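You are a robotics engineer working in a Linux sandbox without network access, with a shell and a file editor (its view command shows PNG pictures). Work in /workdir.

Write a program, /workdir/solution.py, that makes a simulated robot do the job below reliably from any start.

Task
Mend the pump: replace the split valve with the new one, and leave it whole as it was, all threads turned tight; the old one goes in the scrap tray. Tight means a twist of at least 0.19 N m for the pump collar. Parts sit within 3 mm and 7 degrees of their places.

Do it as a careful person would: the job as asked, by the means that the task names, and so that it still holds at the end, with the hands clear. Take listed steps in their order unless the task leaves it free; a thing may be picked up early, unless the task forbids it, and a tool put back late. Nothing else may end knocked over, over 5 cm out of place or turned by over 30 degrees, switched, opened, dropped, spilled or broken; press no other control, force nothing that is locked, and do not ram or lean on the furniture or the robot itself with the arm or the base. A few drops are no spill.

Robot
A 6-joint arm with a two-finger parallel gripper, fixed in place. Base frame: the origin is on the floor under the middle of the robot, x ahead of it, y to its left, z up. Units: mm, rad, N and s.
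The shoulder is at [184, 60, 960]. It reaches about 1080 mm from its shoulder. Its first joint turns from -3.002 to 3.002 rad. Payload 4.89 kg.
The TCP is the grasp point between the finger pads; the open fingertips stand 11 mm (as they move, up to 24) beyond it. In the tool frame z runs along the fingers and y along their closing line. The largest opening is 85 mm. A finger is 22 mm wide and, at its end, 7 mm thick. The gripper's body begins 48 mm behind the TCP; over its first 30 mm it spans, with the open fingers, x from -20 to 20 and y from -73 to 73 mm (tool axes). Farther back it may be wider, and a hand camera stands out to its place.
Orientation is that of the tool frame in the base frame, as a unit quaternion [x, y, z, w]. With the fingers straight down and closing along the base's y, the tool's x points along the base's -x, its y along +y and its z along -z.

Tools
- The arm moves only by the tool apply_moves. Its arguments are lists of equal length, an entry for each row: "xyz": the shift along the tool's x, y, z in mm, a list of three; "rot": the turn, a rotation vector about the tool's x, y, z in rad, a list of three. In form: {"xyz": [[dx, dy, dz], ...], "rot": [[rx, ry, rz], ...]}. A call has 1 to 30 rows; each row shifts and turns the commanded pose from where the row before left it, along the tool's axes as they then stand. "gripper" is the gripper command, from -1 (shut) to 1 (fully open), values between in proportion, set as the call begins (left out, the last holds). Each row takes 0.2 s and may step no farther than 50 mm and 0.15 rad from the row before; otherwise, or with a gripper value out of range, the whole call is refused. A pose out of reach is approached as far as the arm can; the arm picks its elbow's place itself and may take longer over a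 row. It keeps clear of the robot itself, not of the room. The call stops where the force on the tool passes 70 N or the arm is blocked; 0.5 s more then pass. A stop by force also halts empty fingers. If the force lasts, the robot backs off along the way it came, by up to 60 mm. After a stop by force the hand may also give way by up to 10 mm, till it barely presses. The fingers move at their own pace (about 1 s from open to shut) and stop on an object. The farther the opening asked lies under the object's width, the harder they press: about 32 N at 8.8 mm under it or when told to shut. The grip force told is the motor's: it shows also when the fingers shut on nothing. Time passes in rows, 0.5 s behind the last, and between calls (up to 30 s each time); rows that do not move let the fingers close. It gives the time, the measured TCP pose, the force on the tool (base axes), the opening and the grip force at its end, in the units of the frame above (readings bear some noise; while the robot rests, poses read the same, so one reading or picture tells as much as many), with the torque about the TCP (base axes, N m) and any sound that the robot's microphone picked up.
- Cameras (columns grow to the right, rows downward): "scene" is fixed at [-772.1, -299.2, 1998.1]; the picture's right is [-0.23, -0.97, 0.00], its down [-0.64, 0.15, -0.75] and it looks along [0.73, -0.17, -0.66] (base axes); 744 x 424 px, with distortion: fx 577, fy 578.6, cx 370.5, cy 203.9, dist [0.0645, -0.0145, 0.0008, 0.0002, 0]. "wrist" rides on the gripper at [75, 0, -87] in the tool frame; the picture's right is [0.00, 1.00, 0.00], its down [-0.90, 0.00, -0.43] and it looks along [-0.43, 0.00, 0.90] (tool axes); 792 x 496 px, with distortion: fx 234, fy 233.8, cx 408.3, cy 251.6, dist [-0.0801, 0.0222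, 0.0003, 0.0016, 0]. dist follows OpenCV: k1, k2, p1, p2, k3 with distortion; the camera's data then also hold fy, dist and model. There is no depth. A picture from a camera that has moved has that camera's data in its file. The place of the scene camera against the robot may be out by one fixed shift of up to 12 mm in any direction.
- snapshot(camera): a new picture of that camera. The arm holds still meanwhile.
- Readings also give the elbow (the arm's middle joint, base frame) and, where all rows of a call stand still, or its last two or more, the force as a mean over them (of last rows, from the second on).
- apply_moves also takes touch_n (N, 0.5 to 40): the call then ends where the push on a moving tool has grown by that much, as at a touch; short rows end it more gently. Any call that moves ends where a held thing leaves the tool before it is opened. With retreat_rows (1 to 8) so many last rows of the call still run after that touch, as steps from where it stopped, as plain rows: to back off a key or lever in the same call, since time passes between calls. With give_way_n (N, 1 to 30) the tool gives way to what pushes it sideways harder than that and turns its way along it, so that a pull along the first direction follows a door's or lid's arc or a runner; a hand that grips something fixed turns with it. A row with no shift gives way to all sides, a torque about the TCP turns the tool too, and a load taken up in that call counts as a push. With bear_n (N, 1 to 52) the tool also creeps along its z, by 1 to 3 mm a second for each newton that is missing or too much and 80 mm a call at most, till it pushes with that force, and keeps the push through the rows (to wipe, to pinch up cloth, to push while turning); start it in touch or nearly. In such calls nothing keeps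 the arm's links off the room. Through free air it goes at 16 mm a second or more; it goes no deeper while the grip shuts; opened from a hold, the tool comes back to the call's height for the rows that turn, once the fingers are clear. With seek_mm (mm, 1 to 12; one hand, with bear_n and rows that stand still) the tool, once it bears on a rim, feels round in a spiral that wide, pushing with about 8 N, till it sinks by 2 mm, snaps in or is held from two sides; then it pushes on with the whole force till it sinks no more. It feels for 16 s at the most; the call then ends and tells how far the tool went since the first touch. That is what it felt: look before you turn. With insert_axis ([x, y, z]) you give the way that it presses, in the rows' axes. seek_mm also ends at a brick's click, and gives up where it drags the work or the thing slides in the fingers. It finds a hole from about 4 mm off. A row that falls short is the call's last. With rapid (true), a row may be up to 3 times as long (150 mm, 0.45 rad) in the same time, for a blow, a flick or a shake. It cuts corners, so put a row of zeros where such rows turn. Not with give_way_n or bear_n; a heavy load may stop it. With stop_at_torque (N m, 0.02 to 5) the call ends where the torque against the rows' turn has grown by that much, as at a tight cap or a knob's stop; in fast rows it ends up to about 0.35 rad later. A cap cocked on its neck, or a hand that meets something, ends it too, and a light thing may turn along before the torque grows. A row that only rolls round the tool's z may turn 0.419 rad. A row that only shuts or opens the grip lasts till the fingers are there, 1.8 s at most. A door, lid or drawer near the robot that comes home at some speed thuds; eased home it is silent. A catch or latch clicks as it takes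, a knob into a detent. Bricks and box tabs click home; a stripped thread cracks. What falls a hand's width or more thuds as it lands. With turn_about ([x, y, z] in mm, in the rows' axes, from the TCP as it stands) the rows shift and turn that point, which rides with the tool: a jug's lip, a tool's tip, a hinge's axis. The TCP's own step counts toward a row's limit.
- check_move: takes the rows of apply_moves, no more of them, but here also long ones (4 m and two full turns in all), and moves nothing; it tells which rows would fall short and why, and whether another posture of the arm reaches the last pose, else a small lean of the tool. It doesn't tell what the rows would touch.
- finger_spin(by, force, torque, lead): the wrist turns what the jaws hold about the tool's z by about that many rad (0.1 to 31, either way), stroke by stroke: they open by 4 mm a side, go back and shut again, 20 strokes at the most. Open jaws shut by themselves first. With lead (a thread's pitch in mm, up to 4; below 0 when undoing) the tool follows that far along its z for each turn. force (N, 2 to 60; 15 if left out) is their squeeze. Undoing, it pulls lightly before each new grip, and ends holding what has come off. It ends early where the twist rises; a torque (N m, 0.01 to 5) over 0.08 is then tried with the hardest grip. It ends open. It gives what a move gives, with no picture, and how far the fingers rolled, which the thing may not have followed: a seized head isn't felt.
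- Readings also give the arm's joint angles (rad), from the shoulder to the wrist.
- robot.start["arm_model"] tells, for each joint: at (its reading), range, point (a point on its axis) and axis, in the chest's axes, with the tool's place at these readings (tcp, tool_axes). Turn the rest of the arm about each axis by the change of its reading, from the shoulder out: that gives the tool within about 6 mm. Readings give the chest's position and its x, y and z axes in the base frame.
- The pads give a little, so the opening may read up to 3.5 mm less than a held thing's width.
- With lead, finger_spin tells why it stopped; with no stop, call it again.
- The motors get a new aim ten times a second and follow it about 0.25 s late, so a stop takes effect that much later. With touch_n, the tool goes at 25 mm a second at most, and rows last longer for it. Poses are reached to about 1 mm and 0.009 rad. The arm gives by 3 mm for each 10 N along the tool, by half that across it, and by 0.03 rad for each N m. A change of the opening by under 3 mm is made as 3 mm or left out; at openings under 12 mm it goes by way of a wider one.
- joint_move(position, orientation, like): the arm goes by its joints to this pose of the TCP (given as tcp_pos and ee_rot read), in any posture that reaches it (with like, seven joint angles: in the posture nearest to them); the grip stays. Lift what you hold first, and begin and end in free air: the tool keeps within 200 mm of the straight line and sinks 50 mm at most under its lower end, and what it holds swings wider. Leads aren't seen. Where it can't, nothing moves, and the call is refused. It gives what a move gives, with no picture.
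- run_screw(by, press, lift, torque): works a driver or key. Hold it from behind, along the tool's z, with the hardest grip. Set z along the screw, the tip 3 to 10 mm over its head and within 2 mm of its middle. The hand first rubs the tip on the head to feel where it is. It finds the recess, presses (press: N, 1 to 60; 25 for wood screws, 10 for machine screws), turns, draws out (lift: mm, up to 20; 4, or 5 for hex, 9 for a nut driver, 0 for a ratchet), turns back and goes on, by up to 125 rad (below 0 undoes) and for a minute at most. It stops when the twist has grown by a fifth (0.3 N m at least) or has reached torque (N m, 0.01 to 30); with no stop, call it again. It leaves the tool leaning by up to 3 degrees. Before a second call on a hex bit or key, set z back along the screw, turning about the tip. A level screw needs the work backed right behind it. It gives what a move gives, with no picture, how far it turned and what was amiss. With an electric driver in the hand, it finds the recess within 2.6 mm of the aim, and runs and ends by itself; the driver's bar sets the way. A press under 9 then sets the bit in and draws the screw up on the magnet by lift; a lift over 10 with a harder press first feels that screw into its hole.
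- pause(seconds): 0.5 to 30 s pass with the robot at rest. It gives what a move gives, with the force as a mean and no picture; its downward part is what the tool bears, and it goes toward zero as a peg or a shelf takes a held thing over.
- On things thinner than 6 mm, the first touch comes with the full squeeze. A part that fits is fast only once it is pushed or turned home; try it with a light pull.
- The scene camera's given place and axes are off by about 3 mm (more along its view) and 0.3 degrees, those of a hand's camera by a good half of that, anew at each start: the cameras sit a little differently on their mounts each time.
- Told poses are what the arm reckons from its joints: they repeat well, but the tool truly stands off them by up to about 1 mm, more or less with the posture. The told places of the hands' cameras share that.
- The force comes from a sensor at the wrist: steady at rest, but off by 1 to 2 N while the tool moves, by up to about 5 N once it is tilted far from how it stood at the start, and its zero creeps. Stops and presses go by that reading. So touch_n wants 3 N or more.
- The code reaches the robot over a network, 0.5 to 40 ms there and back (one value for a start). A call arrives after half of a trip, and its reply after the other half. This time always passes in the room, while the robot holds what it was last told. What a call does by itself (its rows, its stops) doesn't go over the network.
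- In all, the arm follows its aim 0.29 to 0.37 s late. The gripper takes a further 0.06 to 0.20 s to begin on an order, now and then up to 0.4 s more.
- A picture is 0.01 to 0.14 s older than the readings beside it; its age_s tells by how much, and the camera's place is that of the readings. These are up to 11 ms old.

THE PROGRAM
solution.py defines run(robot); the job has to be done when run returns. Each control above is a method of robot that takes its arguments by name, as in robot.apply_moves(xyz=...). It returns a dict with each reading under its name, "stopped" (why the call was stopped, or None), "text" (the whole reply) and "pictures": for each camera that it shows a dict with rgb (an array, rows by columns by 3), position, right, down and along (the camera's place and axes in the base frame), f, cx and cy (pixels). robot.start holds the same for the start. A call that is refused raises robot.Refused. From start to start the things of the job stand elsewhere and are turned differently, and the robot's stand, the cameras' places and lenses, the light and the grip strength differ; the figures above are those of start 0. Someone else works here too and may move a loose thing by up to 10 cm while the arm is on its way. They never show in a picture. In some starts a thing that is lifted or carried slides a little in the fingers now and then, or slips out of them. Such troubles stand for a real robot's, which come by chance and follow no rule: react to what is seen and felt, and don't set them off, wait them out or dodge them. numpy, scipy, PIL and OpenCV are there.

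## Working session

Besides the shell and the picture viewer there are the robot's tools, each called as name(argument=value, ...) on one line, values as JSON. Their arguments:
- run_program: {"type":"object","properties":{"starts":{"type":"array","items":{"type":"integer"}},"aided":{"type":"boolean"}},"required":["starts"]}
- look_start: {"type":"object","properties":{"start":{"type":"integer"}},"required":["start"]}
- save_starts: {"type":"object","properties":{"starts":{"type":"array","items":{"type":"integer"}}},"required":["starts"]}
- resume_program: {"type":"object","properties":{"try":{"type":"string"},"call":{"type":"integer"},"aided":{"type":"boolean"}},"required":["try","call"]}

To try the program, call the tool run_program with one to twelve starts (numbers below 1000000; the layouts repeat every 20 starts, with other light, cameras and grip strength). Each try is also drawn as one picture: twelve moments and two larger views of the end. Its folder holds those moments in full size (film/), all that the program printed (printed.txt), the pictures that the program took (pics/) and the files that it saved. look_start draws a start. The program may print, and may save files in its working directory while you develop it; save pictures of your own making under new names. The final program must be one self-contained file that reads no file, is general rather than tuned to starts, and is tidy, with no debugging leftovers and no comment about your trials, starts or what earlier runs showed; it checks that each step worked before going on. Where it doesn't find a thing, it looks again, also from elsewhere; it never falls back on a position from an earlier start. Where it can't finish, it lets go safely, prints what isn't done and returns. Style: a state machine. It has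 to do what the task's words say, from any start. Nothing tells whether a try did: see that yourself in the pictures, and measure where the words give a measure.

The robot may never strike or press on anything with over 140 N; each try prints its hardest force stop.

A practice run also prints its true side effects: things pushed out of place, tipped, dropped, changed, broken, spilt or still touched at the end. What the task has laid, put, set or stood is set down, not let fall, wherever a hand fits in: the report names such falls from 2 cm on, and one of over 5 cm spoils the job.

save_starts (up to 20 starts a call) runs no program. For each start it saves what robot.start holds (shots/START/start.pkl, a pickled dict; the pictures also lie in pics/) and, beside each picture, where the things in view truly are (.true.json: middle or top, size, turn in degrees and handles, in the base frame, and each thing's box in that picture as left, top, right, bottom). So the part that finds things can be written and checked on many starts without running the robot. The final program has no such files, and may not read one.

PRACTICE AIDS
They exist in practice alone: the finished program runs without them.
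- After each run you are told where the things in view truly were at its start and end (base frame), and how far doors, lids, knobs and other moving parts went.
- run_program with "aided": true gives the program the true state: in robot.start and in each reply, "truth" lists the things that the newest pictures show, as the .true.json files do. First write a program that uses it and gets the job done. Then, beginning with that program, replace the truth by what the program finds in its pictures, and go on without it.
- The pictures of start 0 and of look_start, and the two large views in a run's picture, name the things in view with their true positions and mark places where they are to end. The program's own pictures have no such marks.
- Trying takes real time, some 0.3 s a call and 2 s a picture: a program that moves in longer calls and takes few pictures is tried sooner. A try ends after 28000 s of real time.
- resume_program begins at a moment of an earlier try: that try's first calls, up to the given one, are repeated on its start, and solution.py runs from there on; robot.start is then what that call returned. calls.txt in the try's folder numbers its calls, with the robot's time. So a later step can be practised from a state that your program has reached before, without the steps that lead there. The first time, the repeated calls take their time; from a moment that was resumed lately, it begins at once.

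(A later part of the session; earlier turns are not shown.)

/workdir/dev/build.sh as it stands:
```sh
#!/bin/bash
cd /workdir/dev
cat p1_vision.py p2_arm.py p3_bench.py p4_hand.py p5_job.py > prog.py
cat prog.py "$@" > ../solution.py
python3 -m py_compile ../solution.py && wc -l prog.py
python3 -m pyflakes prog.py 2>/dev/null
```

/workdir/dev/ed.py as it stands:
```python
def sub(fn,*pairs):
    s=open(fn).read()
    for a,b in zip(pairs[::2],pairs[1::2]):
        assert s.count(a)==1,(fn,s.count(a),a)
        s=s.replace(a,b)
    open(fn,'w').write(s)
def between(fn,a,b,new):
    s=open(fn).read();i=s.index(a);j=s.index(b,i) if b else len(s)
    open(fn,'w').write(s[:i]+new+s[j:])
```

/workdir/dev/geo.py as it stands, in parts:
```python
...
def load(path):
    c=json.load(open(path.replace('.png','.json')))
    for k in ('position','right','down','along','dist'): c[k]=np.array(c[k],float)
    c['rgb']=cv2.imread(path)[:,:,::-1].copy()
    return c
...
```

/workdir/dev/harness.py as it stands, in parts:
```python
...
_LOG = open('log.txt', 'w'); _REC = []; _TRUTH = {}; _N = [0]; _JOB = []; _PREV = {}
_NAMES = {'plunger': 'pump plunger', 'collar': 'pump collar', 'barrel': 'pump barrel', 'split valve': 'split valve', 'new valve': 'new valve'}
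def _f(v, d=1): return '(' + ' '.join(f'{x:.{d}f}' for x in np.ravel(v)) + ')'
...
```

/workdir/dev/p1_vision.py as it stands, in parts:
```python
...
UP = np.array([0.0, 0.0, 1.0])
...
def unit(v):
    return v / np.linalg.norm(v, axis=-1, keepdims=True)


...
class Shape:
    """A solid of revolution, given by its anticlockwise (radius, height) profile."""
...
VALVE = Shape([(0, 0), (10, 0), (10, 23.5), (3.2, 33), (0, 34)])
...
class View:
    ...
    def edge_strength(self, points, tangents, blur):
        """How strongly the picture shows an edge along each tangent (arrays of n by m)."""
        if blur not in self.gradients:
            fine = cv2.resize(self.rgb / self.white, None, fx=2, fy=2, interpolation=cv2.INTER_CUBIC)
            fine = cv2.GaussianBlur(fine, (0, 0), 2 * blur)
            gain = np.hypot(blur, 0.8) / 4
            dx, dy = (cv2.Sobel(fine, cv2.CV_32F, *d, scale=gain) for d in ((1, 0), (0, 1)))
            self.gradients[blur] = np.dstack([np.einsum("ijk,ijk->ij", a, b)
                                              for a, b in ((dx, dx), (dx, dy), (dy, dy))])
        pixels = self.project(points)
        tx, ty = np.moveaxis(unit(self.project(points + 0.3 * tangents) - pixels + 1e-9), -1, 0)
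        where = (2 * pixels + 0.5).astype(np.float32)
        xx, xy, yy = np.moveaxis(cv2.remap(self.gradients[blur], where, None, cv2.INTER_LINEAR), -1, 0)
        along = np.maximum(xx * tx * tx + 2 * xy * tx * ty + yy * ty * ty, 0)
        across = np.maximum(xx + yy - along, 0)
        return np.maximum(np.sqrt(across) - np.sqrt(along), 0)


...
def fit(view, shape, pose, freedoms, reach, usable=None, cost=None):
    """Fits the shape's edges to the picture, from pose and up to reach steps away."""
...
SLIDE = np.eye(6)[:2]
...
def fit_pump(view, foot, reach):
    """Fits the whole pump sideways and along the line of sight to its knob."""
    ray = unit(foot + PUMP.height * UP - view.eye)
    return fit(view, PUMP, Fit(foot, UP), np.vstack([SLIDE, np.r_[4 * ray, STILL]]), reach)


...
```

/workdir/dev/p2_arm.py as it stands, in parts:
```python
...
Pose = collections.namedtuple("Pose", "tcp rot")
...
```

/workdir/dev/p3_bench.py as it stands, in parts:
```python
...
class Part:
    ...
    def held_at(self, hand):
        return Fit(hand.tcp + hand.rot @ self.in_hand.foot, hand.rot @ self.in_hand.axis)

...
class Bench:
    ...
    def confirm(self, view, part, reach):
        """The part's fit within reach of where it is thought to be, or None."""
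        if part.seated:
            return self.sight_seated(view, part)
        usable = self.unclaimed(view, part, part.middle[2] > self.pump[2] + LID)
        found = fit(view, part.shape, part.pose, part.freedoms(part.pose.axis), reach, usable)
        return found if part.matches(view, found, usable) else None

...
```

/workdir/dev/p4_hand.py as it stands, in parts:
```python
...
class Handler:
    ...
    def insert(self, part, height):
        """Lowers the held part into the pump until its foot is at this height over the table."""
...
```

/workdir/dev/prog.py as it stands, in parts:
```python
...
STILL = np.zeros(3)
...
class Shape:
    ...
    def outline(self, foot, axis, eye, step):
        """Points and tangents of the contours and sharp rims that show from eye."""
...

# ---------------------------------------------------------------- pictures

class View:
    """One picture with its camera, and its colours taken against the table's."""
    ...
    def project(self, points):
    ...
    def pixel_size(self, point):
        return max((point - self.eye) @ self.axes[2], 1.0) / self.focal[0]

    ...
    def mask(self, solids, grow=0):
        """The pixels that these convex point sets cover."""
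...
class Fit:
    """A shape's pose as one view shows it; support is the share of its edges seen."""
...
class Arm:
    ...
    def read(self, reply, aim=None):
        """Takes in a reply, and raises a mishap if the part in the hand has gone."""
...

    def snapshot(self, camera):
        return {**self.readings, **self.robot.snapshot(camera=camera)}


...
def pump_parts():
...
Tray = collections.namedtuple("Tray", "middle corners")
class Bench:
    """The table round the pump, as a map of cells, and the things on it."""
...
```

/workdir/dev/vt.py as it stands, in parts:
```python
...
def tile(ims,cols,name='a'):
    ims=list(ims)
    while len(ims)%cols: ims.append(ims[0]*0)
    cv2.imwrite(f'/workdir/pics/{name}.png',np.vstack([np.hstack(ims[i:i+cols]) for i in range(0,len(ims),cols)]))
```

```bash
cd /workdir/runs; grep -E '^[VMS]' 014_start0/log.txt | cut -c1-200 | head -48; echo; grep -E '^[VMS]' 014_start13/log.txt | cut -c1-200 | sed -n '14,26p'; echo; sed -n '/S BARREL_OFF/,$p' 014_start3/log.txt | cut -c1-200 | head -48
```

```text
S FIND_PUMP
S MEASURE_PUMP
V pump (520.2 -648.1 733.0) shift (-0.0 -0.0 0.0) last (520.2 -648.1 733.0) [520.0, -645.0, 869.0]
V pump (520.0 -645.8 735.4) shift (2.2 0.8 -2.4) last (517.6 -644.7 732.5) [520.0, -645.0, 869.0]
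V pump (520.3 -645.9 735.5) shift (2.1 1.1 -2.3) last (522.7 -644.7 732.9) [520.0, -645.0, 869.0]
V pump (520.3 -645.8 735.4) shift (2.1 1.1 -2.3) last (520.2 -648.0 733.2) [520.0, -645.0, 869.0]
S SURVEY
V tray (200.9 -639.1 735.4) [203.0, -638.0, 744.0]
V search @16 new valve OK (757.8 -651.8 735.4) ax(0.00 0.00 1.00) sc1.82 su1.00 col0.68 err(0.8 -3.8 -4.6) truetilt 0 0.6s
S PLUNGER_OUT
V grip @25 plunger was (-0.5 0.0 82.6) d (-0.1 -0.0 -0.2) dtilt (-0.0) prior err(0.1 -0.8 -4.3) truetilt 0 now err(0.1 -0.9 -4.1) truetilt 0
V confirm @29 plunger OK (336.2 -773.8 735.4) ax(0.00 0.00 1.00) sc1.67 su0.93 col0.77 err(0.2 -0.7 -4.6) truetilt 0 0.2s
S COLLAR_OFF
V pump (520.3 -645.8 739.9) shift (2.1 1.1 -6.7) last (520.2 -648.0 733.2) [520.0, -645.0, 869.0]
V grip @41 collar was (0.4 0.0 28.0) d (-0.8 0.0 0.2) dtilt (-0.9) prior err(-0.6 0.8 1.8) truetilt 1 now err(0.1 0.1 1.6) truetilt 1
V confirm @46 collar OK (345.2 -622.3 739.9) ax(0.01 0.00 1.00) sc1.22 su0.76 col0.98 err(1.2 -0.3 0.4) truetilt 0 0.2s
S BARREL_OFF
V grip @56 barrel was (-0.2 -0.0 58.6) d (-0.1 0.0 -0.3) dtilt (-0.1) prior err(0.2 -0.5 -0.0) truetilt 0 now err(0.3 -0.6 0.3) truetilt 0
V confirm @61 barrel OK (371.9 -481.6 739.9) ax(-0.00 0.01 1.00) sc1.33 su0.94 col0.69 err(-0.1 -0.4 -0.1) truetilt 0 0.2s
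S SCRAP_VALVE
V tray (203.0 -637.3 739.9) [203.0, -638.0, 744.0]
V grip @73 split valve was (0.1 -0.0 39.8) d (-0.2 0.0 -0.3) dtilt (-0.6) prior err(-0.2 -1.5 -0.4) truetilt 0 now err(-0.2 -1.9 -0.1) truetilt 0
V tray (202.6 -637.9 739.9) [203.0, -638.0, 744.0]
V confirm @80 split valve OK (203.0 -637.2 743.9) ax(0.00 0.00 1.00) sc1.50 su1.00 col0.87 err(0.1 -1.2 -0.1) truetilt 0 0.1s
S VALVE_IN
V confirm @83 new valve OK (757.9 -648.7 739.9) ax(0.00 0.00 1.00) sc1.74 su1.00 col0.80 err(0.9 -0.7 -0.1) truetilt 0 0.1s
V confirm @86 new valve OK (758.5 -649.4 739.9) ax(0.00 0.00 1.00) sc1.50 su1.00 col0.87 err(1.5 -1.4 -0.1) truetilt 0 0.1s
V confirm @89 new valve OK (759.1 -649.5 739.9) ax(0.00 0.00 1.00) sc1.51 su1.00 col0.89 err(2.1 -1.5 -0.1) truetilt 0 0.1s
V grip @96 new valve was (4.6 0.0 40.4) d (0.2 0.0 -0.0) dtilt (-0.5) prior err(1.3 -2.1 -0.7) truetilt 0 now err(1.3 -2.1 -0.7) truetilt 0
V confirm @102 new valve OK (521.2 -645.2 826.4) ax(0.00 0.00 1.00) sc1.35 su0.97 col0.78 err(0.2 -0.2 1.4) truetilt 0 0.1s
S BARREL_ON
V confirm @105 barrel OK (371.9 -481.8 739.9) ax(-0.00 0.01 1.00) sc1.13 su0.85 col0.80 err(-0.1 -0.7 -0.1) truetilt 0 0.2s
V confirm @109 barrel OK (372.0 -481.6 739.9) ax(-0.00 0.01 1.00) sc1.33 su0.93 col0.71 err(0.0 -0.5 -0.1) truetilt 0 0.2s
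V confirm @111 barrel OK (372.3 -482.0 739.9) ax(-0.00 0.01 1.00) sc1.35 su0.90 col0.56 err(0.3 -0.8 -0.1) truetilt 0 0.2s
V grip @117 barrel was (-0.3 0.0 57.8) d (0.0 -0.0 -0.1) dtilt (-0.3) prior err(0.8 -0.9 0.2) truetilt 0 now err(0.9 -1.0 0.3) truetilt 0
V confirm @122 barrel NO (520.7 -645.5 836.6) ax(0.00 0.00 1.00) sc0.92 su0.69 col0.77 err(0.7 -0.5 -0.4) truetilt 0 0.2s
M BARREL_ON @122 the barrel is not where it was
S BARREL_ON
V search @126 barrel NO (522.0 -569.7 844.6) ax(-0.08 -0.99 -0.07) sc0.97 su0.48 col0.99 err(-0.7 43.5 -26.8) truetilt 0 2.3s
V search @129 barrel OK (566.4 -798.4 759.6) ax(0.77 0.64 -0.07) sc1.36 su0.75 col0.88 err(70.9 -133.0 -111.8) truetilt 0 2.3s
M BARREL_ON @129 the barrel is out of reach
S BARREL_ON
V confirm @132 barrel NO (559.7 -789.2 759.6) ax(0.87 0.49 -0.07) sc0.10 su0.05 col0.00 err(67.5 -128.6 -111.8) truetilt 0 0.2s
V search @132 barrel OK (603.0 -985.2 759.6) ax(-0.20 0.98 -0.07) sc1.45 su0.76 col0.52 err(76.5 -309.0 -111.8) truetilt 0 1.6s
M BARREL_ON @132 the barrel is out of reach
S BARREL_ON
V confirm @136 barrel NO (616.4 -978.0 759.6) ax(-0.40 0.91 -0.07) sc0.53 su0.26 col0.44 err(83.5 -303.8 -111.8) truetilt 0 0.2s
V search @136 barrel NO (704.7 -1106.6 759.6) ax(-0.87 -0.49 -0.07) sc1.46 su0.64 col0.57 err(157.0 -477.4 -111.8) truetilt 0 2.1s

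V pump (619.1 -645.6 739.8) shift (0.1 1.6 -1.8) last (617.7 -646.2 739.1) [620.0, -645.0, 869.0]
M COLLAR_OFF @43 the collar slipped out of the fingers
S COLLAR_OFF
V search @48 collar OK (262.7 -584.7 739.8) ax(0.00 0.00 1.00) sc1.49 su0.87 col0.73 err(-1.3 0.3 0.3) truetilt 0 1.3s
V confirm @50 collar OK (263.0 -584.7 739.8) ax(0.00 0.00 1.00) sc1.47 su0.85 col0.73 err(-1.0 0.3 0.3) truetilt 0 0.2s
V confirm @53 collar OK (262.9 -586.3 739.8) ax(0.00 0.00 1.00) sc1.24 su0.81 col0.99 err(-1.1 -1.3 0.3) truetilt 0 0.2s
V confirm @56 collar NO (263.2 -586.6 739.8) ax(0.00 0.00 1.00) sc0.99 su0.68 col0.97 err(-0.8 -1.6 0.3) truetilt 0 0.2s
M COLLAR_OFF @56 the collar is not where it was
S COLLAR_OFF
V search @61 collar OK (263.0 -585.2 739.8) ax(0.00 0.00 1.00) sc1.47 su0.86 col0.73 err(-1.0 -0.2 0.3) truetilt 0 1.3s
V confirm @63 collar OK (263.1 -584.5 739.8) ax(0.00 0.00 1.00) sc1.46 su0.86 col0.73 err(-0.9 0.5 0.3) truetilt 0 0.2s
V confirm @66 collar OK (263.2 -586.4 739.8) ax(0.00 0.00 1.00) sc1.21 su0.79 col0.99 err(-0.8 -1.4 0.3) truetilt 0 0.2s
V confirm @69 collar NO (263.2 -586.9 739.8) ax(0.00 0.00 1.00) sc0.94 su0.67 col0.97 err(-0.8 -1.9 0.3) truetilt 0 0.2s

S BARREL_OFF
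 48 t200 apply 1 {'gripper': 0.22} (746.2 -207.7 801.3) j0.04 F(-0 -0 -1) Tz-0.01 op52.0 0.1
 49 t202 apply 5  (746.0 -207.6 946.2) j0.04 F(-0 -0 -1) Tz-0.03 op52.0 0.1
 50 t204 apply 8  (647.6 -407.8 946.0) j-0.01 F(-0 0 -1) Tz-0.02 op52.0 0.1
 51 t207 apply 12 {'touch_n': 6} (647.2 -408.0 894.9) j-0.01 F(-1 0 -0) Tz-0.01 op52.0 0.1
 52 t209 apply 1 {'gripper': -1.0} (647.3 -408.0 895.0) j-0.01 F(0 0 -0) Tz-0.02 op30.0 25.2
 53 t211 apply 8 {'touch_n': 20} (647.2 -408.0 929.3) j-0.01 F(-0 -0 -1) Tz-0.03 op0.0 8.7 stopped in row 8: the held thing left the tool; the commanded pose is now the measured one
 54 t213 apply 1 {'gripper': 0.22} (647.2 -408.0 929.2) j-0.01 F(-0 0 -1) Tz-0.02 op52.0 0.0
M BARREL_OFF @54 the barrel slipped out of the fingers
 55 t216 apply 14 {'touch_n': 15} (646.9 -408.1 989.2) j-0.01 F(-0 -0 -1) Tz-0.02 op52.0 0.1
S BARREL_OFF
 56 t217 apply 3  (646.9 -408.1 989.1) j-0.00 F(-0 -0 -0) Tz-0.02 op52.0 0.1
 57 t219 apply 3  (646.5 -407.4 909.6) j-0.00 F(-0 0 0) Tz0.00 op52.0 0.1
V search @58 barrel NO (648.3 -406.0 836.4) ax(0.00 0.00 1.00) sc0.87 su0.67 col0.96 err(0.3 -0.0 -0.6) truetilt 0 2.4s
 59 t222 apply 4  (646.5 -407.4 999.2) j-0.00 F(-0 -0 -0) Tz-0.03 op52.0 0.1
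 60 t224 apply 6  (539.9 -332.9 999.3) j-0.00 F(-0 -0 -0) Tz-0.01 op52.0 0.0
V search @61 barrel OK (704.4 -353.7 844.4) ax(-0.65 -0.76 -0.07) sc1.27 su0.83 col1.00 err(35.6 28.2 -27.0) truetilt 0 2.7s
V rearrange (Grasp(across=array([ 0.75756314, -0.65276189,  0.        ]), tilt=0.1, bite=12), 'lying') 1.5s
 62 t232 apply 15  (679.1 -383.6 999.6) j1.51 F(-0 -0 -1) Tz-0.01 op52.0 0.1
 63 t234 apply 4  (679.1 -383.0 909.5) j1.51 F(0 -1 -0) Tz0.02 op52.0 0.1
V confirm @64 barrel NO (700.5 -343.3 844.4) ax(-0.53 -0.84 -0.07) sc0.67 su0.41 col1.00 err(35.5 35.7 -27.0) truetilt 0 0.3s
M BARREL_OFF @64 the barrel is not where it was
 65 t238 apply 17 {'touch_n': 15} (679.4 -383.3 989.0) j1.51 F(0 -0 -1) Tz-0.02 op52.0 0.0
S BARREL_OFF
 66 t242 apply 15  (683.4 -377.9 989.3) j-0.00 F(-1 -0 -0) Tz-0.02 op52.0 0.1
 67 t244 apply 3  (684.2 -378.6 910.5) j0.00 F(0 0 4) Tz0.02 op56.0 1.2
V search @68 barrel NO (720.1 -527.6 759.4) ax(0.66 0.75 -0.07) sc1.44 su0.67 col0.97 err(87.1 -104.6 -116.0) truetilt 15 2.4s
 69 t248 apply 4  (683.6 -377.7 999.0) j0.00 F(-0 -0 -1) Tz-0.02 op52.4 0.0
 70 t250 apply 6  (572.1 -310.8 999.3) j0.00 F(0 0 -0) Tz0.00 op52.4 0.1
V search @71 barrel OK (596.6 -469.5 844.4) ax(0.74 0.67 -0.07) sc1.09 su0.76 col0.97 err(-25.8 -39.0 -27.0) truetilt 0 3.0s
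V rearrange (Grasp(across=array([-0.67321505,  0.73944675,  0.        ]), tilt=0.1, bite=12), 'lying') 1.6s
 72 t258 apply 16  (625.9 -443.1 998.9) j-1.55 F(-0 0 0) Tz0.00 op52.4 0.1
 73 t260 apply 4  (625.1 -443.8 910.2) j-1.55 F(-1 0 0) Tz0.01 op52.4 0.0
V confirm @74 barrel NO (587.4 -466.6 844.4) ax(0.79 0.61 -0.07) sc0.63 su0.44 col1.00 err(-33.5 -37.9 -27.0) truetilt 0 0.3s
M BARREL_OFF @74 the barrel is not where it was
 75 t264 apply 17 {'touch_n': 15} (624.9 -443.7 989.2) j-1.55 F(-1 0 0) Tz-0.01 op52.4 0.0
S BARREL_OFF
 76 t268 apply 15  (620.4 -447.8 989.6) j0.00 F(-0 0 -0) Tz-0.01 op52.4 0.0
 77 t270 apply 3  (620.7 -447.7 910.8) j-0.00 F(-0 -1 4) Tz-0.01 op56.0 0.3
V search @78 barrel OK (765.6 -478.5 759.4) ax(-0.73 -0.68 -0.07) sc1.67 su0.72 col0.99 err(102.2 -85.2 -115.0) truetilt 15 2.3s
V rearrange (Grasp(across=array([ 0.68028972, -0.73294331,  0.        ]), tilt=0.78, bite=np.float64(9.382197261595424)), 'upright') 1.6s
 79 t274 apply 1 {'gripper': 0.22} (620.7 -447.7 910.7) j-0.00 F(-0 -1 4) Tz-0.02 op56.0 1.3
 80 t279 apply 19  (730.1 -511.5 908.9) j1.29 F(2 -1 -2) Tz0.20 op52.4 0.1
 81 t280 apply 3  (730.7 -510.5 825.3) j1.30 F(2 -2 -2) Tz0.26 op53.2 0.3
V confirm @82 barrel NO (764.4 -479.8 759.4) ax(-0.68 -0.73 -0.07) sc0.17 su0.19 col0.00 err(96.5 -96.1 -112.0) truetilt 0 0.2s
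M BARREL_OFF @82 the barrel is not where it was
 83 t283 apply 30 {'touch_n': 15} (730.4 -510.6 853.7) j1.31 F(1 -2 -5) Tz0.24 op52.4 0.1 stopped in row 9: touch
S BARREL_OFF
```

```bash
cd /workdir/dev; cat > rec.py <<'E'
import pickle,glob,sys
exec(open('/workdir/dev/prog.py').read())
NAMES={'plunger':'pump plunger','collar':'pump collar','barrel':'pump barrel','split valve':'split valve','new valve':'new valve'}
class Run:
    def __init__(s,name):
        s.dir=glob.glob(f'/workdir/runs/{name}')[0]; s.rec=pickle.load(open(s.dir+'/rec.pkl','rb'))
        s.snaps={r[0]:r[3] for r in s.rec if r[1]=='snapshot' and r[2]['camera']=='wrist'}
        s.states={r[0]:r[2:] for r in s.rec if r[1]=='state'}
        s.grips={r[0]:r[2:] for r in s.rec if r[1]=='grip'}
    def view(s,n):
        r=dict(s.snaps[n]);p=dict(r['pictures']['wrist']);p['rgb']=cv2.imread(f'{s.dir}/pics/{n:03d}_wrist.png')[:,:,::-1].copy();r['pictures']={'wrist':p}
        return View(r,shift=s.states[n][0]['shift'] if n in s.states else STILL)
    def truth(s,n): return {t['name']:t for t in s.snaps[n].get('truth',[])}
    def bench(s,n):
        st,ps=s.states[n];parts=pump_parts();b=Bench(st['pump'],parts);b.spout=st['spout'];b.tray=st['tray'] and Tray(*st['tray'])
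        m=np.load(s.dir+'/map.npz');b.filled,b.top,b.clutter=m['filled'],m['top'],m['clutter']
        for p in parts:
            p.known,p.seated,q=ps[p.name][:3];p.pose=q and Fit(*q)
        return b,{p.name:p for p in parts}
def draw(v,items,sc=3,at=None,w=70,mask=None,text=''):
    im=cv2.resize(v.rgb.astype(np.uint8)[:,:,::-1],None,fx=sc,fy=sc,interpolation=cv2.INTER_CUBIC)
    if mask is not None:
        cs,_=cv2.findContours(cv2.resize(mask.astype(np.uint8),None,fx=sc,fy=sc,interpolation=cv2.INTER_NEAREST),cv2.RETR_LIST,1);cv2.drawContours(im,cs,-1,(255,0,255),1)
    for sh,f in items:
        if f is None: continue
        p,_=sh.outline(f.foot,f.axis,v.eye,3*v.pixel_size(f.foot))
        for u in v.project(p): cv2.circle(im,tuple(np.round((u+0.5)*sc-0.5).astype(int).tolist()),1 if sc>2 else 0,(0,255,255),-1)
    if at is not None:
        x,y=np.clip(v.project(np.array(at,float)),0,[791,495]).astype(int);W=int(w*sc);im=cv2.copyMakeBorder(im,*[W]*4,0);im=im[int(y*sc):int(y*sc)+2*W,int(x*sc):int(x*sc)+2*W]
    im=np.ascontiguousarray(im);cv2.putText(im,text,(3,15),0,0.5,(0,255,255),1)
    return im
def tile(ims,cols,name='a'):
    ims=list(ims)
    while len(ims)%cols: ims.append(ims[0]*0)
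    cv2.imwrite(f'/workdir/pics/{name}.png',np.vstack([np.hstack(ims[i:i+cols]) for i in range(0,len(ims),cols)]))
E
python3 - <<'E'
from rec import *
ims=[]
for run,name,ns in (('014_start0','barrel',(61,105,111,117,122,126,129)),('014_start3','barrel',(58,61,68)),('014_start13','collar',(48,53,56)),('014_start0','new valve',(102,)),('014_start0','split valve',(80,))):
    R=Run(run)
    for n in ns:
        v=R.view(n);t=R.truth(n)[NAMES[name]]
        ims.append(draw(v,[],2.5,t['centre'],62,text=f'{run[4:]} {n}'))
tile(ims,5)
print(R.truth(80))
E
```

```text
[ WARN:0@0.326] global loadsave.cpp:275 findDecoder imread_('/workdir/runs/014_start0/pics/061_wrist.png'): can't open/read file: check file path/integrity
Traceback (most recent call last):
  File "<stdin>", line 6, in <module>
  File "/workdir/dev/rec.py", line 11, in view
    r=dict(s.snaps[n]);p=dict(r['pictures']['wrist']);p['rgb']=cv2.imread(f'{s.dir}/pics/{n:03d}_wrist.png')[:,:,::-1].copy();r['pictures']={'wrist':p}
                                                               ~~~~~~~~~~~~~~~~~~~~~~~~~~~~~~~~~~~~~~~~~~~~~^^^^^^^^^^
TypeError: 'NoneType' object is not subscriptable
```

View /workdir/pics/a.png

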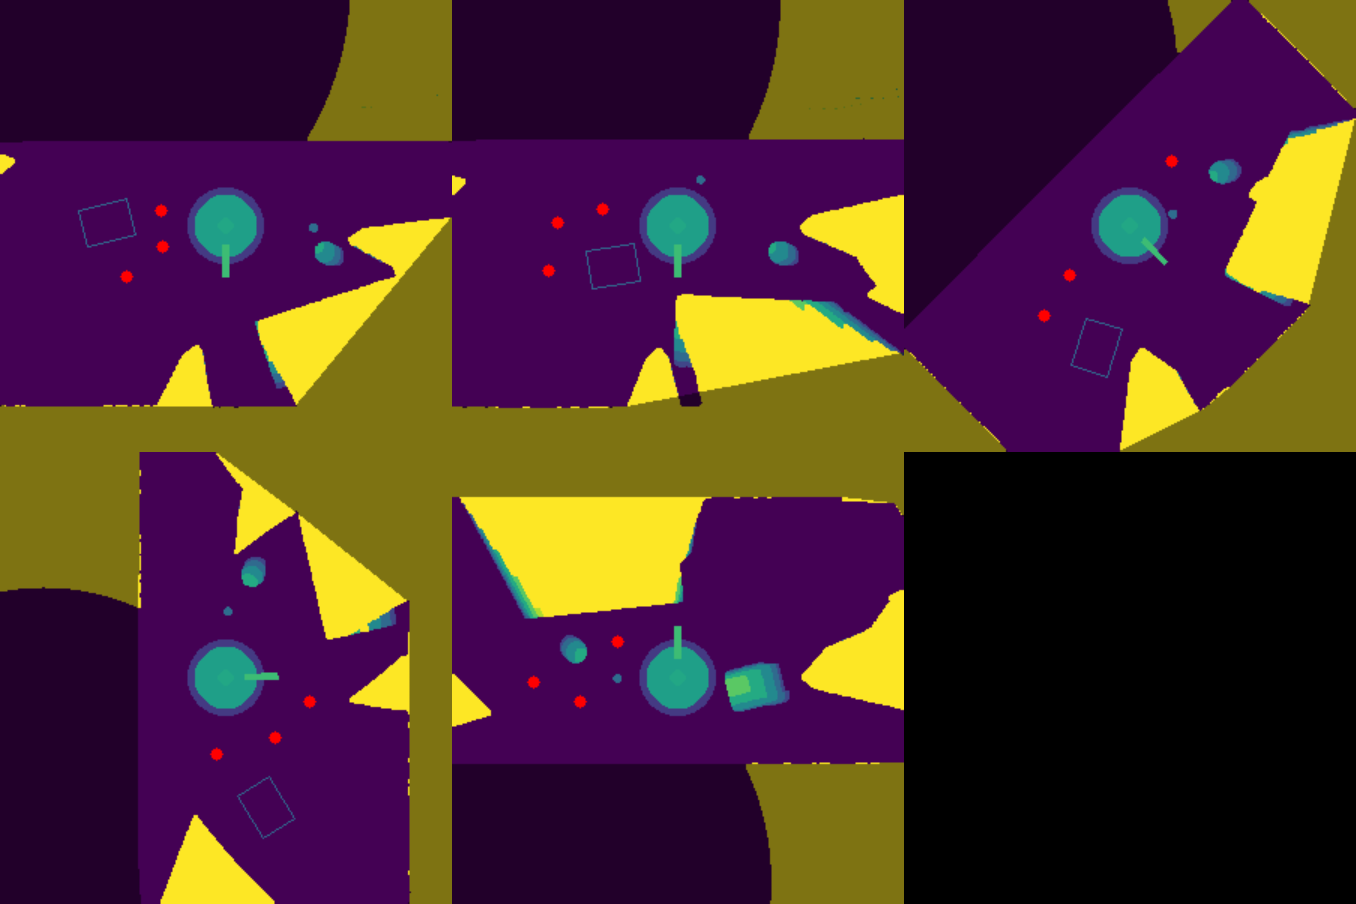

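```bash
cd /workdir/dev; ls ../runs/014_start0/pics/*.png | xargs -n1 basename | tr '\n' ' '; python3 -c "
from rec import *
R=Run('014_start0');print(sorted(R.snaps));print(R.snaps[4]['taken'], R.snaps[4]['text'])"
```

```text
000_scene.png 000_wrist.png 001_scene.png 005_wrist.png 009_wrist.png 013_wrist.png 018_wrist.png 021_wrist.png 033_wrist.png 038_wrist.png 055_wrist.png 060_wrist.png 072_wrist.png 077_wrist.png 088_wrist.png 091_wrist.png 098_wrist.png 102_wrist.png 105_wrist.png 108_wrist.png 116_wrist.png 123_wrist.png 126_wrist.png 130_wrist.png 132_wrist.png 139_wrist.png 144_wrist.png 149_wrist.png 152_wrist.png 155_wrist.png 160_wrist.png 163_wrist.png 166_wrist.png 171_wrist.png 174_wrist.png 177_wrist.png 183_wrist.png 186_wrist.png 189_wrist.png 193_wrist.png 195_wrist.png 197_wrist.png [4, 7, 10, 14, 16, 25, 29, 41, 46, 56, 61, 70, 73, 80, 83, 86, 89, 96, 102, 105, 109, 111, 117, 122, 126, 129, 132, 136, 139, 142, 146, 149, 152, 157, 160, 163, 166, 168, 170]
 taken
```

```bash
cd /workdir/dev; python3 - <<'E'
from ed import *
sub('rec.py',"cv2.imread(f'{s.dir}/pics/{n:03d}_wrist.png')","cv2.imread(s.files[n])","        s.states=","        s.files=dict(zip(sorted(s.snaps),sorted(glob.glob(s.dir+'/pics/*_wrist.png'))[1:]))\n        s.states=")
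E
python3 - <<'E'
from rec import *
ims=[]
for run,name,ns in (('014_start0','barrel',(61,105,111,117,122,126,129)),('014_start3','barrel',(58,61,68)),('014_start13','collar',(48,53,56)),('014_start0','new valve',(102,)),('014_start0','split valve',(80,))):
    R=Run(run)
    for n in ns:
        v=R.view(n);t=R.truth(n)[NAMES[name]]
        ims.append(draw(v,[],2.5,t['centre'],62,text=f'{run[4:]} {n}'))
tile(ims,5,'b')
E
```

```text
(no output)
```

View /workdir/pics/b.png

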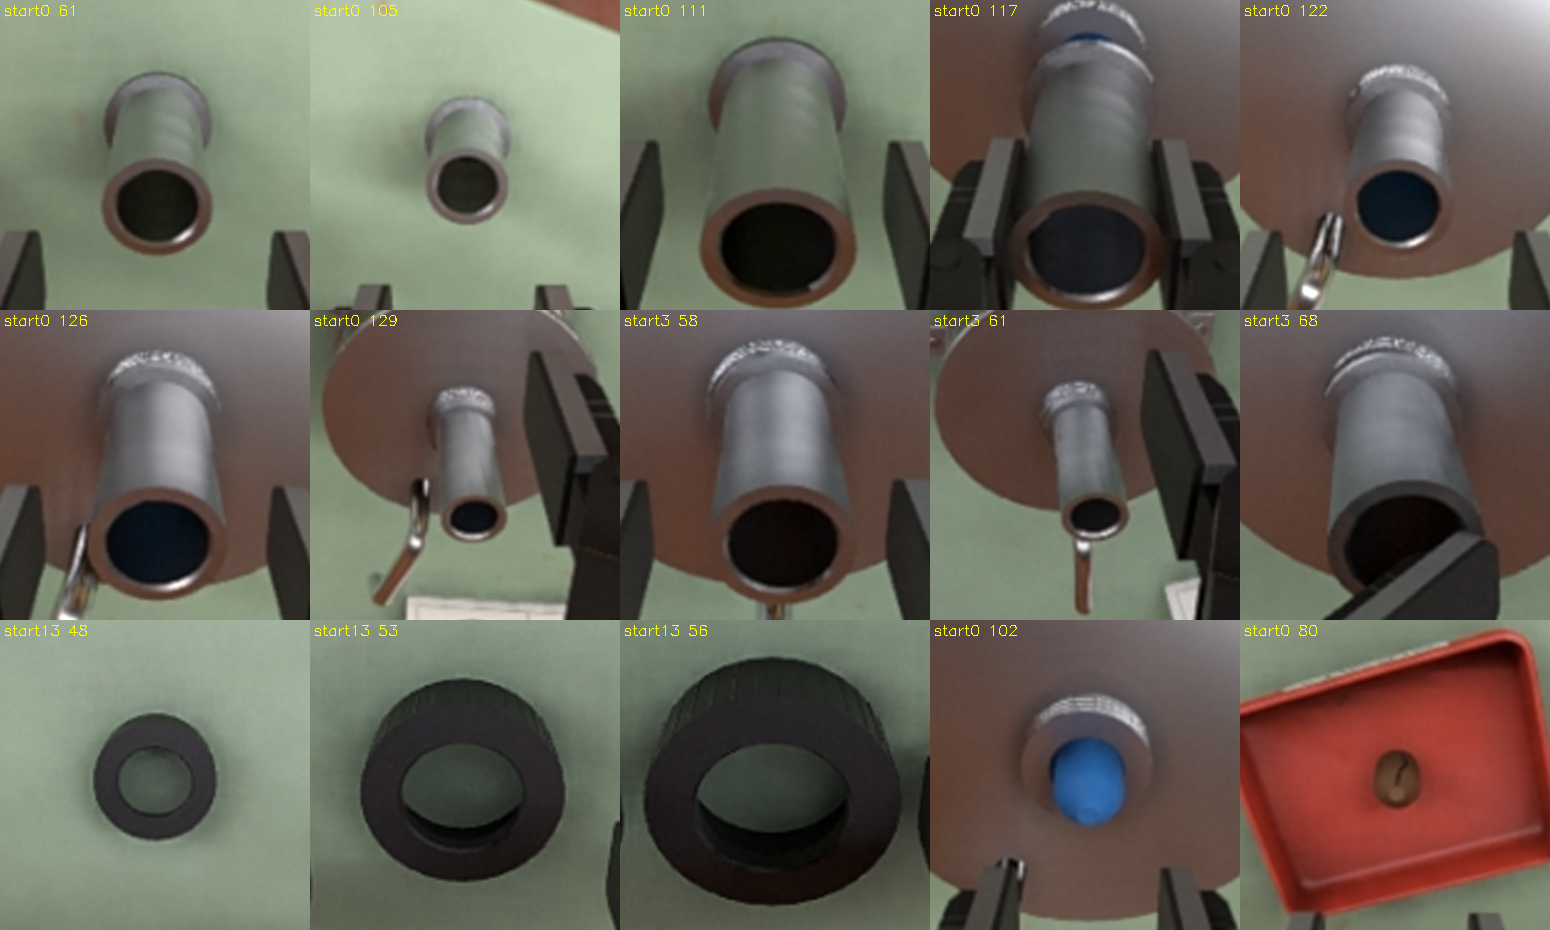

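```bash
cd /workdir/dev; cat > /tmp/t2.py <<'E'
import sys;sys.path.insert(0,'/workdir/dev')
import rec
from rec import *
def mk(c):
    def es(self,points,tangents,blur):
        if blur not in self.gradients:
            im=self.rgb/self.white if c is None else (1+c)*np.log(self.rgb/self.white+c)
            fine=cv2.resize(im.astype(np.float32),None,fx=2,fy=2,interpolation=cv2.INTER_CUBIC);fine=cv2.GaussianBlur(fine,(0,0),2*blur);gain=np.hypot(blur,0.8)/4
            dx,dy=(cv2.Sobel(fine,cv2.CV_32F,*d,scale=gain) for d in ((1,0),(0,1)))
            self.gradients[blur]=np.dstack([np.einsum("ijk,ijk->ij",a,b) for a,b in ((dx,dx),(dx,dy),(dy,dy))])
        return old(self,points,tangents,blur)
    return es
old=View.edge_strength
for run,name,ns in (('014_start0','barrel',(61,105,111,122,126,129)),('014_start3','barrel',(58,61)),('014_start13','collar',(48,53,56)),('014_start0','collar',(46,)),('014_start0','new valve',(89,)),('014_start0','split valve',(80,)),('014_start0','plunger',(29,))):
    R=Run(run)
    for n in ns:
        out=[]
        for c in (None,0.3,0.1):
            View.edge_strength=mk(c)
            v=R.view(n);t=R.truth(n)[NAMES[name]];b,ps=R.bench(n);p=ps[name]
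            foot=np.array([*t['centre'][:2],t['foot_top_z'][0]])
            f=fit(v,p.shape,Fit(foot,UP),SLIDE,3)
            g=fit(v,p.shape,Fit(foot+[22,14,0],UP),SLIDE,5)
            out.append(f"{f.score:.2f}/{f.support:.2f} e{np.round((f.foot-foot)[:2],1)} off {g.score:.2f}/{g.support:.2f}")
        print(run[4:],n,name,' | '.join(out))
E
python3 /tmp/t2.py; sed -n '/V grip @96/,/S BARREL_ON/p' ../runs/014_start0/log.txt | cut -c1-220
```

```text
start0 61 barrel 1.34/0.94 e[-0.1 -0.2] off 0.21/0.17 | 1.70/0.96 e[-0.1 -0.3] off 0.26/0.13 | 1.81/0.96 e[-0.1 -0.3] off 0.28/0.13
start0 105 barrel 1.14/0.87 e[-0.1 -0.1] off 0.29/0.14 | 1.41/0.90 e[-0.1 -0.1] off 0.38/0.16 | 1.49/0.90 e[-0.1 -0.1] off 0.41/0.16
start0 111 barrel 1.38/0.90 e[ 0.3 -0.8] off 0.33/0.26 | 1.79/0.93 e[ 0.3 -0.8] off 0.43/0.28 | 1.93/0.93 e[ 0.3 -0.8] off 0.45/0.28
start0 122 barrel 0.92/0.70 e[ 0.6 -0.4] off 0.27/0.18 | 1.21/0.82 e[ 0.7 -0.4] off 0.34/0.17 | 1.31/0.83 e[ 0.7 -0.4] off 0.37/0.19
start0 126 barrel 0.96/0.69 e[ 0.6 -0.9] off 0.25/0.18 | 1.29/0.80 e[ 0.6 -0.9] off 0.33/0.21 | 1.40/0.81 e[ 0.6 -0.9] off 0.36/0.21
start0 129 barrel 1.06/0.72 e[ 1.5 -2.8] off 0.58/0.43 | 1.36/0.76 e[ 1.6 -2.8] off 0.73/0.43 | 1.46/0.79 e[ 1.6 -2.8] off 0.76/0.43
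start3 58 barrel 0.87/0.67 e[0.2 0.2] off 0.26/0.19 | 1.22/0.73 e[0.2 0.2] off 0.36/0.23 | 1.34/0.75 e[0.2 0.2] off 0.40/0.25
start3 61 barrel 1.15/0.79 e[ 0.5 -0.7] off 0.65/0.54 | 1.48/0.82 e[ 0.5 -0.7] off 0.84/0.57 | 1.58/0.82 e[ 0.5 -0.7] off 0.89/0.58
start13 48 collar 1.49/0.87 e[-1.4  0.4] off 0.28/0.18 | 1.99/0.96 e[-1.4  0.4] off 0.39/0.28 | 2.15/0.97 e[-1.4  0.4] off 0.43/0.29
start13 53 collar 1.26/0.82 e[-1.1 -1.2] off 0.10/0.05 | 1.86/0.93 e[-1.1 -1.3] off 0.17/0.11 | 2.10/0.94 e[-1.1 -1.3] off 0.21/0.14
start13 56 collar 1.03/0.69 e[-0.9 -1.5] off 0.09/0.04 | 1.62/0.87 e[-0.9 -1.6] off 0.17/0.09 | 1.90/0.89 e[-0.9 -1.6] off 0.22/0.14
start0 46 collar 1.22/0.77 e[ 1.2 -0.2] off 0.20/0.11 | 1.77/0.89 e[ 1.2 -0.2] off 0.30/0.17 | 2.01/0.92 e[ 1.2 -0.2] off 0.35/0.20
start0 89 new valve 1.52/1.00 e[ 2.  -1.4] off 0.57/0.35 | 2.21/1.00 e[ 1.9 -1.4] off 0.81/0.39 | 2.47/1.00 e[ 1.9 -1.4] off 0.90/0.39
start0 80 split valve 1.50/1.00 e[ 0.  -1.3] off 0.35/0.25 | 1.85/1.00 e[ 0.1 -1.3] off 0.46/0.28 | 1.99/1.00 e[ 0.1 -1.3] off 0.50/0.31
start0 29 plunger 1.41/0.91 e[-0.4  1.3] off 0.13/0.06 | 1.58/0.93 e[-0.4  1.4] off 0.14/0.06 | 1.63/0.93 e[-0.4  1.4] off 0.14/0.07
V grip @96 new valve was (4.6 0.0 40.4) d (0.2 0.0 -0.0) dtilt (-0.5) prior err(1.3 -2.1 -0.7) truetilt 0 now err(1.3 -2.1 -0.7) truetilt 0
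 97 t274 apply 12 {'touch_n': 4.0} (518.5 -642.9 876.0) j-0.08 F(0 -1 -0) Tz0.01 op19.2 31.7 stopped in row 6: touch
 98 t280 apply 5 {'bear_n': 8, 'seek_mm': 4} (520.1 -644.1 865.4) j-0.06 F(0 -0 0) Tz-0.01 op19.2 31.2 the tool went since the first touch: [1.5, -1.3, 0.0] stopped in row 5: it sank and bears again, or is held from two 
 99 t281 apply 6 {'touch_n': 4.0} (520.1 -643.9 865.4) j-0.06 F(0 -0 -0) Tz-0.01 op19.2 32.1 stopped in row 3: touch
 100 t282 apply 1 {'gripper': -0.22} (521.0 -645.2 865.0) j-0.06 F(1 -0 -0) Tz-0.02 op32.9 0.0
 101 t283 apply 4  (520.8 -644.9 909.1) j-0.06 F(0 -0 -1) Tz-0.03 op32.9 0.0
V confirm @102 new valve OK (521.2 -645.2 826.4) ax(0.00 0.00 1.00) sc1.35 su0.97 col0.78 err(0.2 -0.2 1.4) truetilt 0 0.1s
S BARREL_ON
```

```bash
cd /workdir/dev; python3 - <<'E'
from ed import *
sub('p1_vision.py','''            fine = cv2.resize(self.rgb / self.white, None, fx=2, fy=2, interpolation=cv2.INTER_CUBIC)
''','''            fine = cv2.resize(np.log(self.rgb / self.white + 0.15), None, fx=2, fy=2,
                              interpolation=cv2.INTER_CUBIC)
''','gain = np.hypot(blur, 0.8) / 4','gain = 0.29 * np.hypot(blur, 0.8)')
E
./build.sh harness.py; cat > /tmp/t3.py <<'E'
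import sys;sys.path.insert(0,'/workdir/dev')
from rec import *
KNOB=Shape([(0,201),(20,201),(20,208),(19.1,210.1),(17,211),(0,211)]);LIDS=Shape([(0,84),(78.5,84),(78.5,85),(0,85)])
ims=[]
for run in ('014_start0','014_start13','014_start3'):
    R=Run(run);ns=sorted(R.snaps)[:5];P=np.array([*R.truth(ns[1])['pump barrel']['centre'][:2],740.])
    for nm,sh,h in (('knob',KNOB,207),('lid',LIDS,85)):
        rows=[];vals=[];obs=[]
        for n in ns:
            R.states.pop(n,None);v=R.view(n);f=fit_pump(v,P,8);ray=unit(f.foot+h*UP-v.eye)
            for k in range(2): f=fit(v,sh,f,np.vstack([SLIDE,np.r_[4*ray,STILL]]),0)
            c=f.foot+h*UP;ray=unit(c-v.eye);W=np.eye(3)-np.outer(ray,ray)
            rows.append(W@np.hstack([np.eye(3),-v.rot[:,:2]]));vals.append(W@c);obs.append((v,c,ray))
            if n==ns[2] or n==ns[4] and nm=='knob': ims.append(draw(v,[(sh,f)],4 if nm=='knob' else 2,c,50 if nm=='knob' else 100))
        x=np.linalg.lstsq(np.vstack(rows),np.concatenate(vals),rcond=None)[0]
        print(run,nm,'tri',np.round(x[:3]-P-h*UP,1),'s',np.round(x[3:],1),'range ratio',[round(float(np.linalg.norm(c-v.eye)/np.linalg.norm(x[:3]-v.rot[:,:2]@x[3:]-v.eye)),3) for v,c,r in obs],'z by size',[round(float(c[2]-740-h),1) for v,c,r in obs])
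tile(ims[:6],3,'b')
E
python3 /tmp/t3.py
```

```text
1425 prog.py
014_start0 knob tri [ 0.2 -0.8 -5.6] s [2.1 1. ] range ratio [1.039, 1.02, 1.012, 1.012, 1.021] z by size [-14.7, -9.0, -7.2, -7.2, -8.7]
014_start0 lid tri [-0.2 -1.3 -4.2] s [1.8 0.8] range ratio [1.02, 1.011, 1.014, 1.027, 1.012] z by size [-10.8, -7.3, -7.9, -11.0, -7.4]
014_start13 knob tri [-0.9 -0.3 -3.5] s [1.7 1.7] range ratio [1.018, 0.995, 0.983, 0.981, 0.986] z by size [-8.0, -2.8, -1.3, -0.9, -1.5]
014_start13 lid tri [-1.2 -0.7 -1.6] s [-0.3  1.9] range ratio [1.016, 0.998, 1.006, 1.015, 1.0] z by size [-7.6, -1.1, -3.2, -5.3, -1.7]
014_start3 knob tri [-0.3 -0.   0.1] s [-0.8 -0.3] range ratio [1.026, 1.014, 1.005, 1.005, 1.011] z by size [-7.0, -2.0, -0.5, -0.5, -1.3]
014_start3 lid tri [ 0.2 -0.5  0.7] s [-1.7  0.3] range ratio [1.018, 1.002, 1.008, 1.007, 1.004] z by size [-6.3, 0.0, -1.4, -1.0, -0.6]
```

View /workdir/pics/b.png

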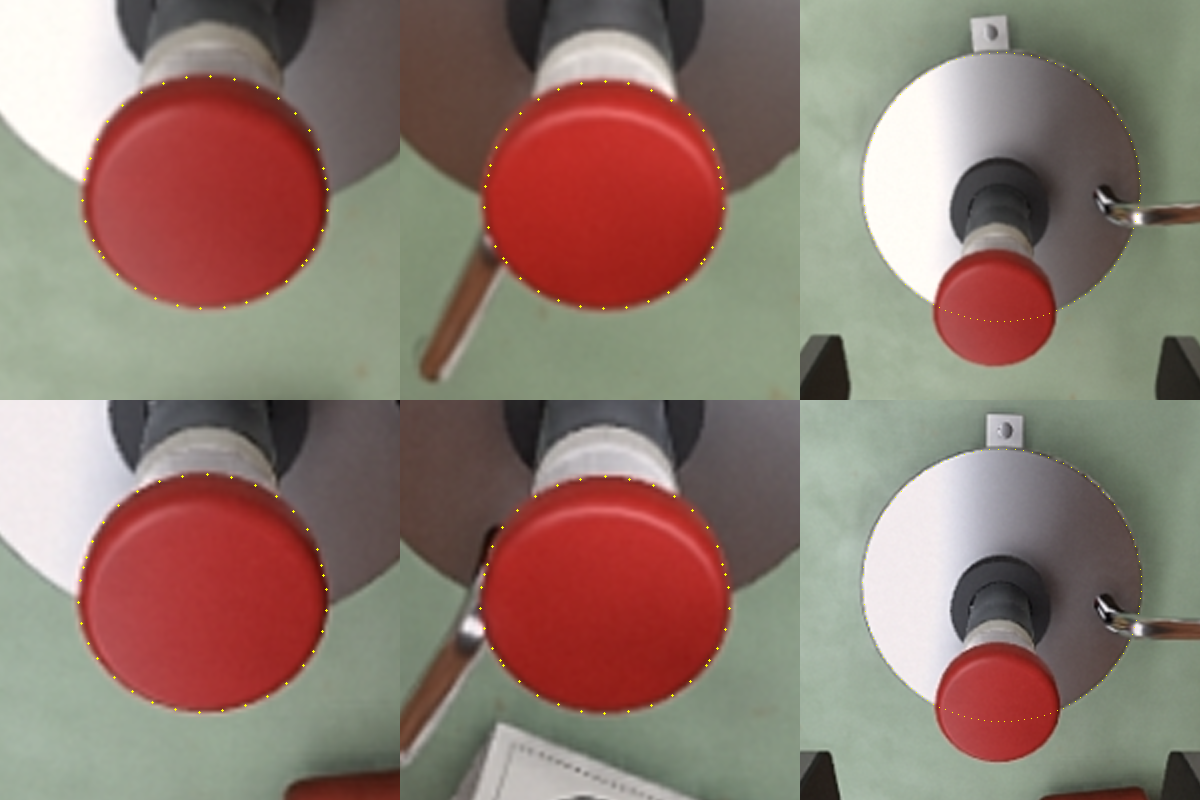

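```bash
cd /workdir/dev; cat > /tmp/t4.py <<'E'
import sys;sys.path.insert(0,'/workdir/dev')
from rec import *
ims=[]
R=Run('014_start0')
for n in (73,96,117,41,25):
    v=R.view(n);name,(foot,axis,_)=R.grips[n];b,ps=R.bench(n);p=ps[name];p.in_hand=Fit(foot,axis);e=p.held_at(Pose(v.tcp,v.rot))
    t=R.truth(n)[NAMES[name]];tf=Fit(np.array([*t['centre'][:2],t['foot_top_z'][0]]),UP)
    x,y,z=v.rot.T
    f=fit(v,p.shape,e,np.array([np.r_[x,STILL],np.r_[y,STILL]]),3)
    print(n,name,'xy fit',np.round((f.foot-e.foot)@v.rot,1),round(f.score,2),round(f.support,2),'truth',np.round((tf.foot-e.foot)@v.rot,1))
    if n<100 and n>50: ims.append(draw(v,[(p.shape,e)],8,e.foot+15*UP,32,mask=~v.clear))
for n in (89,):
    v=R.view(n);b,ps=R.bench(n);f=b.confirm(v,ps['new valve'],4);ims.append(draw(v,[(VALVE,f)],8,f.foot+15*UP,32,mask=~v.clear))
tile(ims,3,'b')
E
python3 /tmp/t4.py; sed -n '/confirm @86/,/V grip @96/p' ../runs/014_start0/log.txt | cut -c1-160
```

```text
73 split valve xy fit [-0.6  0.7  0. ] 1.96 0.94 truth [ 1.6  0.2 -0.4]
96 new valve xy fit [0.2 0.2 0. ] 2.44 1.0 truth [ 2.3 -0.1 -1.2]
117 barrel xy fit [-0.2 -0.2  0. ] 1.52 0.85 truth [ 1.2 -0.4  0.2]
41 collar xy fit [-0.9 -0.3 -0. ] 1.92 0.9 truth [-1.  -0.2  2.3]
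25 plunger xy fit [-0.3  0.1 -0. ] 1.78 0.87 truth [ 0.8  0.2 -4.3]
V confirm @86 new valve OK (758.5 -649.4 739.9) ax(0.00 0.00 1.00) sc1.50 su1.00 col0.87 err(1.5 -1.4 -0.1) truetilt 0 0.1s
 87 t259 apply 2  (756.1 -647.4 824.5) j-0.11 F(0 0 -1) Tz-0.02 op32.9 0.0
 88 t261 apply 10 {'touch_n': 6} (755.8 -646.9 780.2) j-0.10 F(0 -0 -0) Tz0.00 op32.9 0.1
V confirm @89 new valve OK (759.1 -649.5 739.9) ax(0.00 0.00 1.00) sc1.51 su1.00 col0.89 err(2.1 -1.5 -0.1) truetilt 0 0.1s
 90 t262 apply 2  (756.6 -647.0 780.3) j-0.11 F(0 -0 -0) Tz0.00 op32.9 0.1
 91 t264 apply 1 {'gripper': -1.0} (756.7 -647.0 780.4) j-0.11 F(0 -0 -0) Tz0.00 op19.2 31.9
 92 t265 apply 4 {'touch_n': 20} (756.4 -647.0 792.0) j-0.11 F(0 -0 -1) Tz-0.02 op19.2 31.8
 93 t267 apply 6  (756.5 -647.0 885.8) j-0.11 F(1 -0 -1) Tz-0.03 op19.2 31.9
 94 t271 apply 15  (518.5 -642.4 883.8) j-0.08 F(1 -1 -0) Tz-0.02 op19.2 31.6
 95 t272 apply 2  (518.6 -642.1 884.8) j-0.08 F(0 -1 -1) Tz0.00 op19.2 32.2
V grip @96 new valve was (4.6 0.0 40.4) d (0.2 0.0 -0.0) dtilt (-0.5) prior err(1.3 -2.1 -0.7) truetilt 0 now err(1.3 -2.1 -0.7) truetilt 0
```

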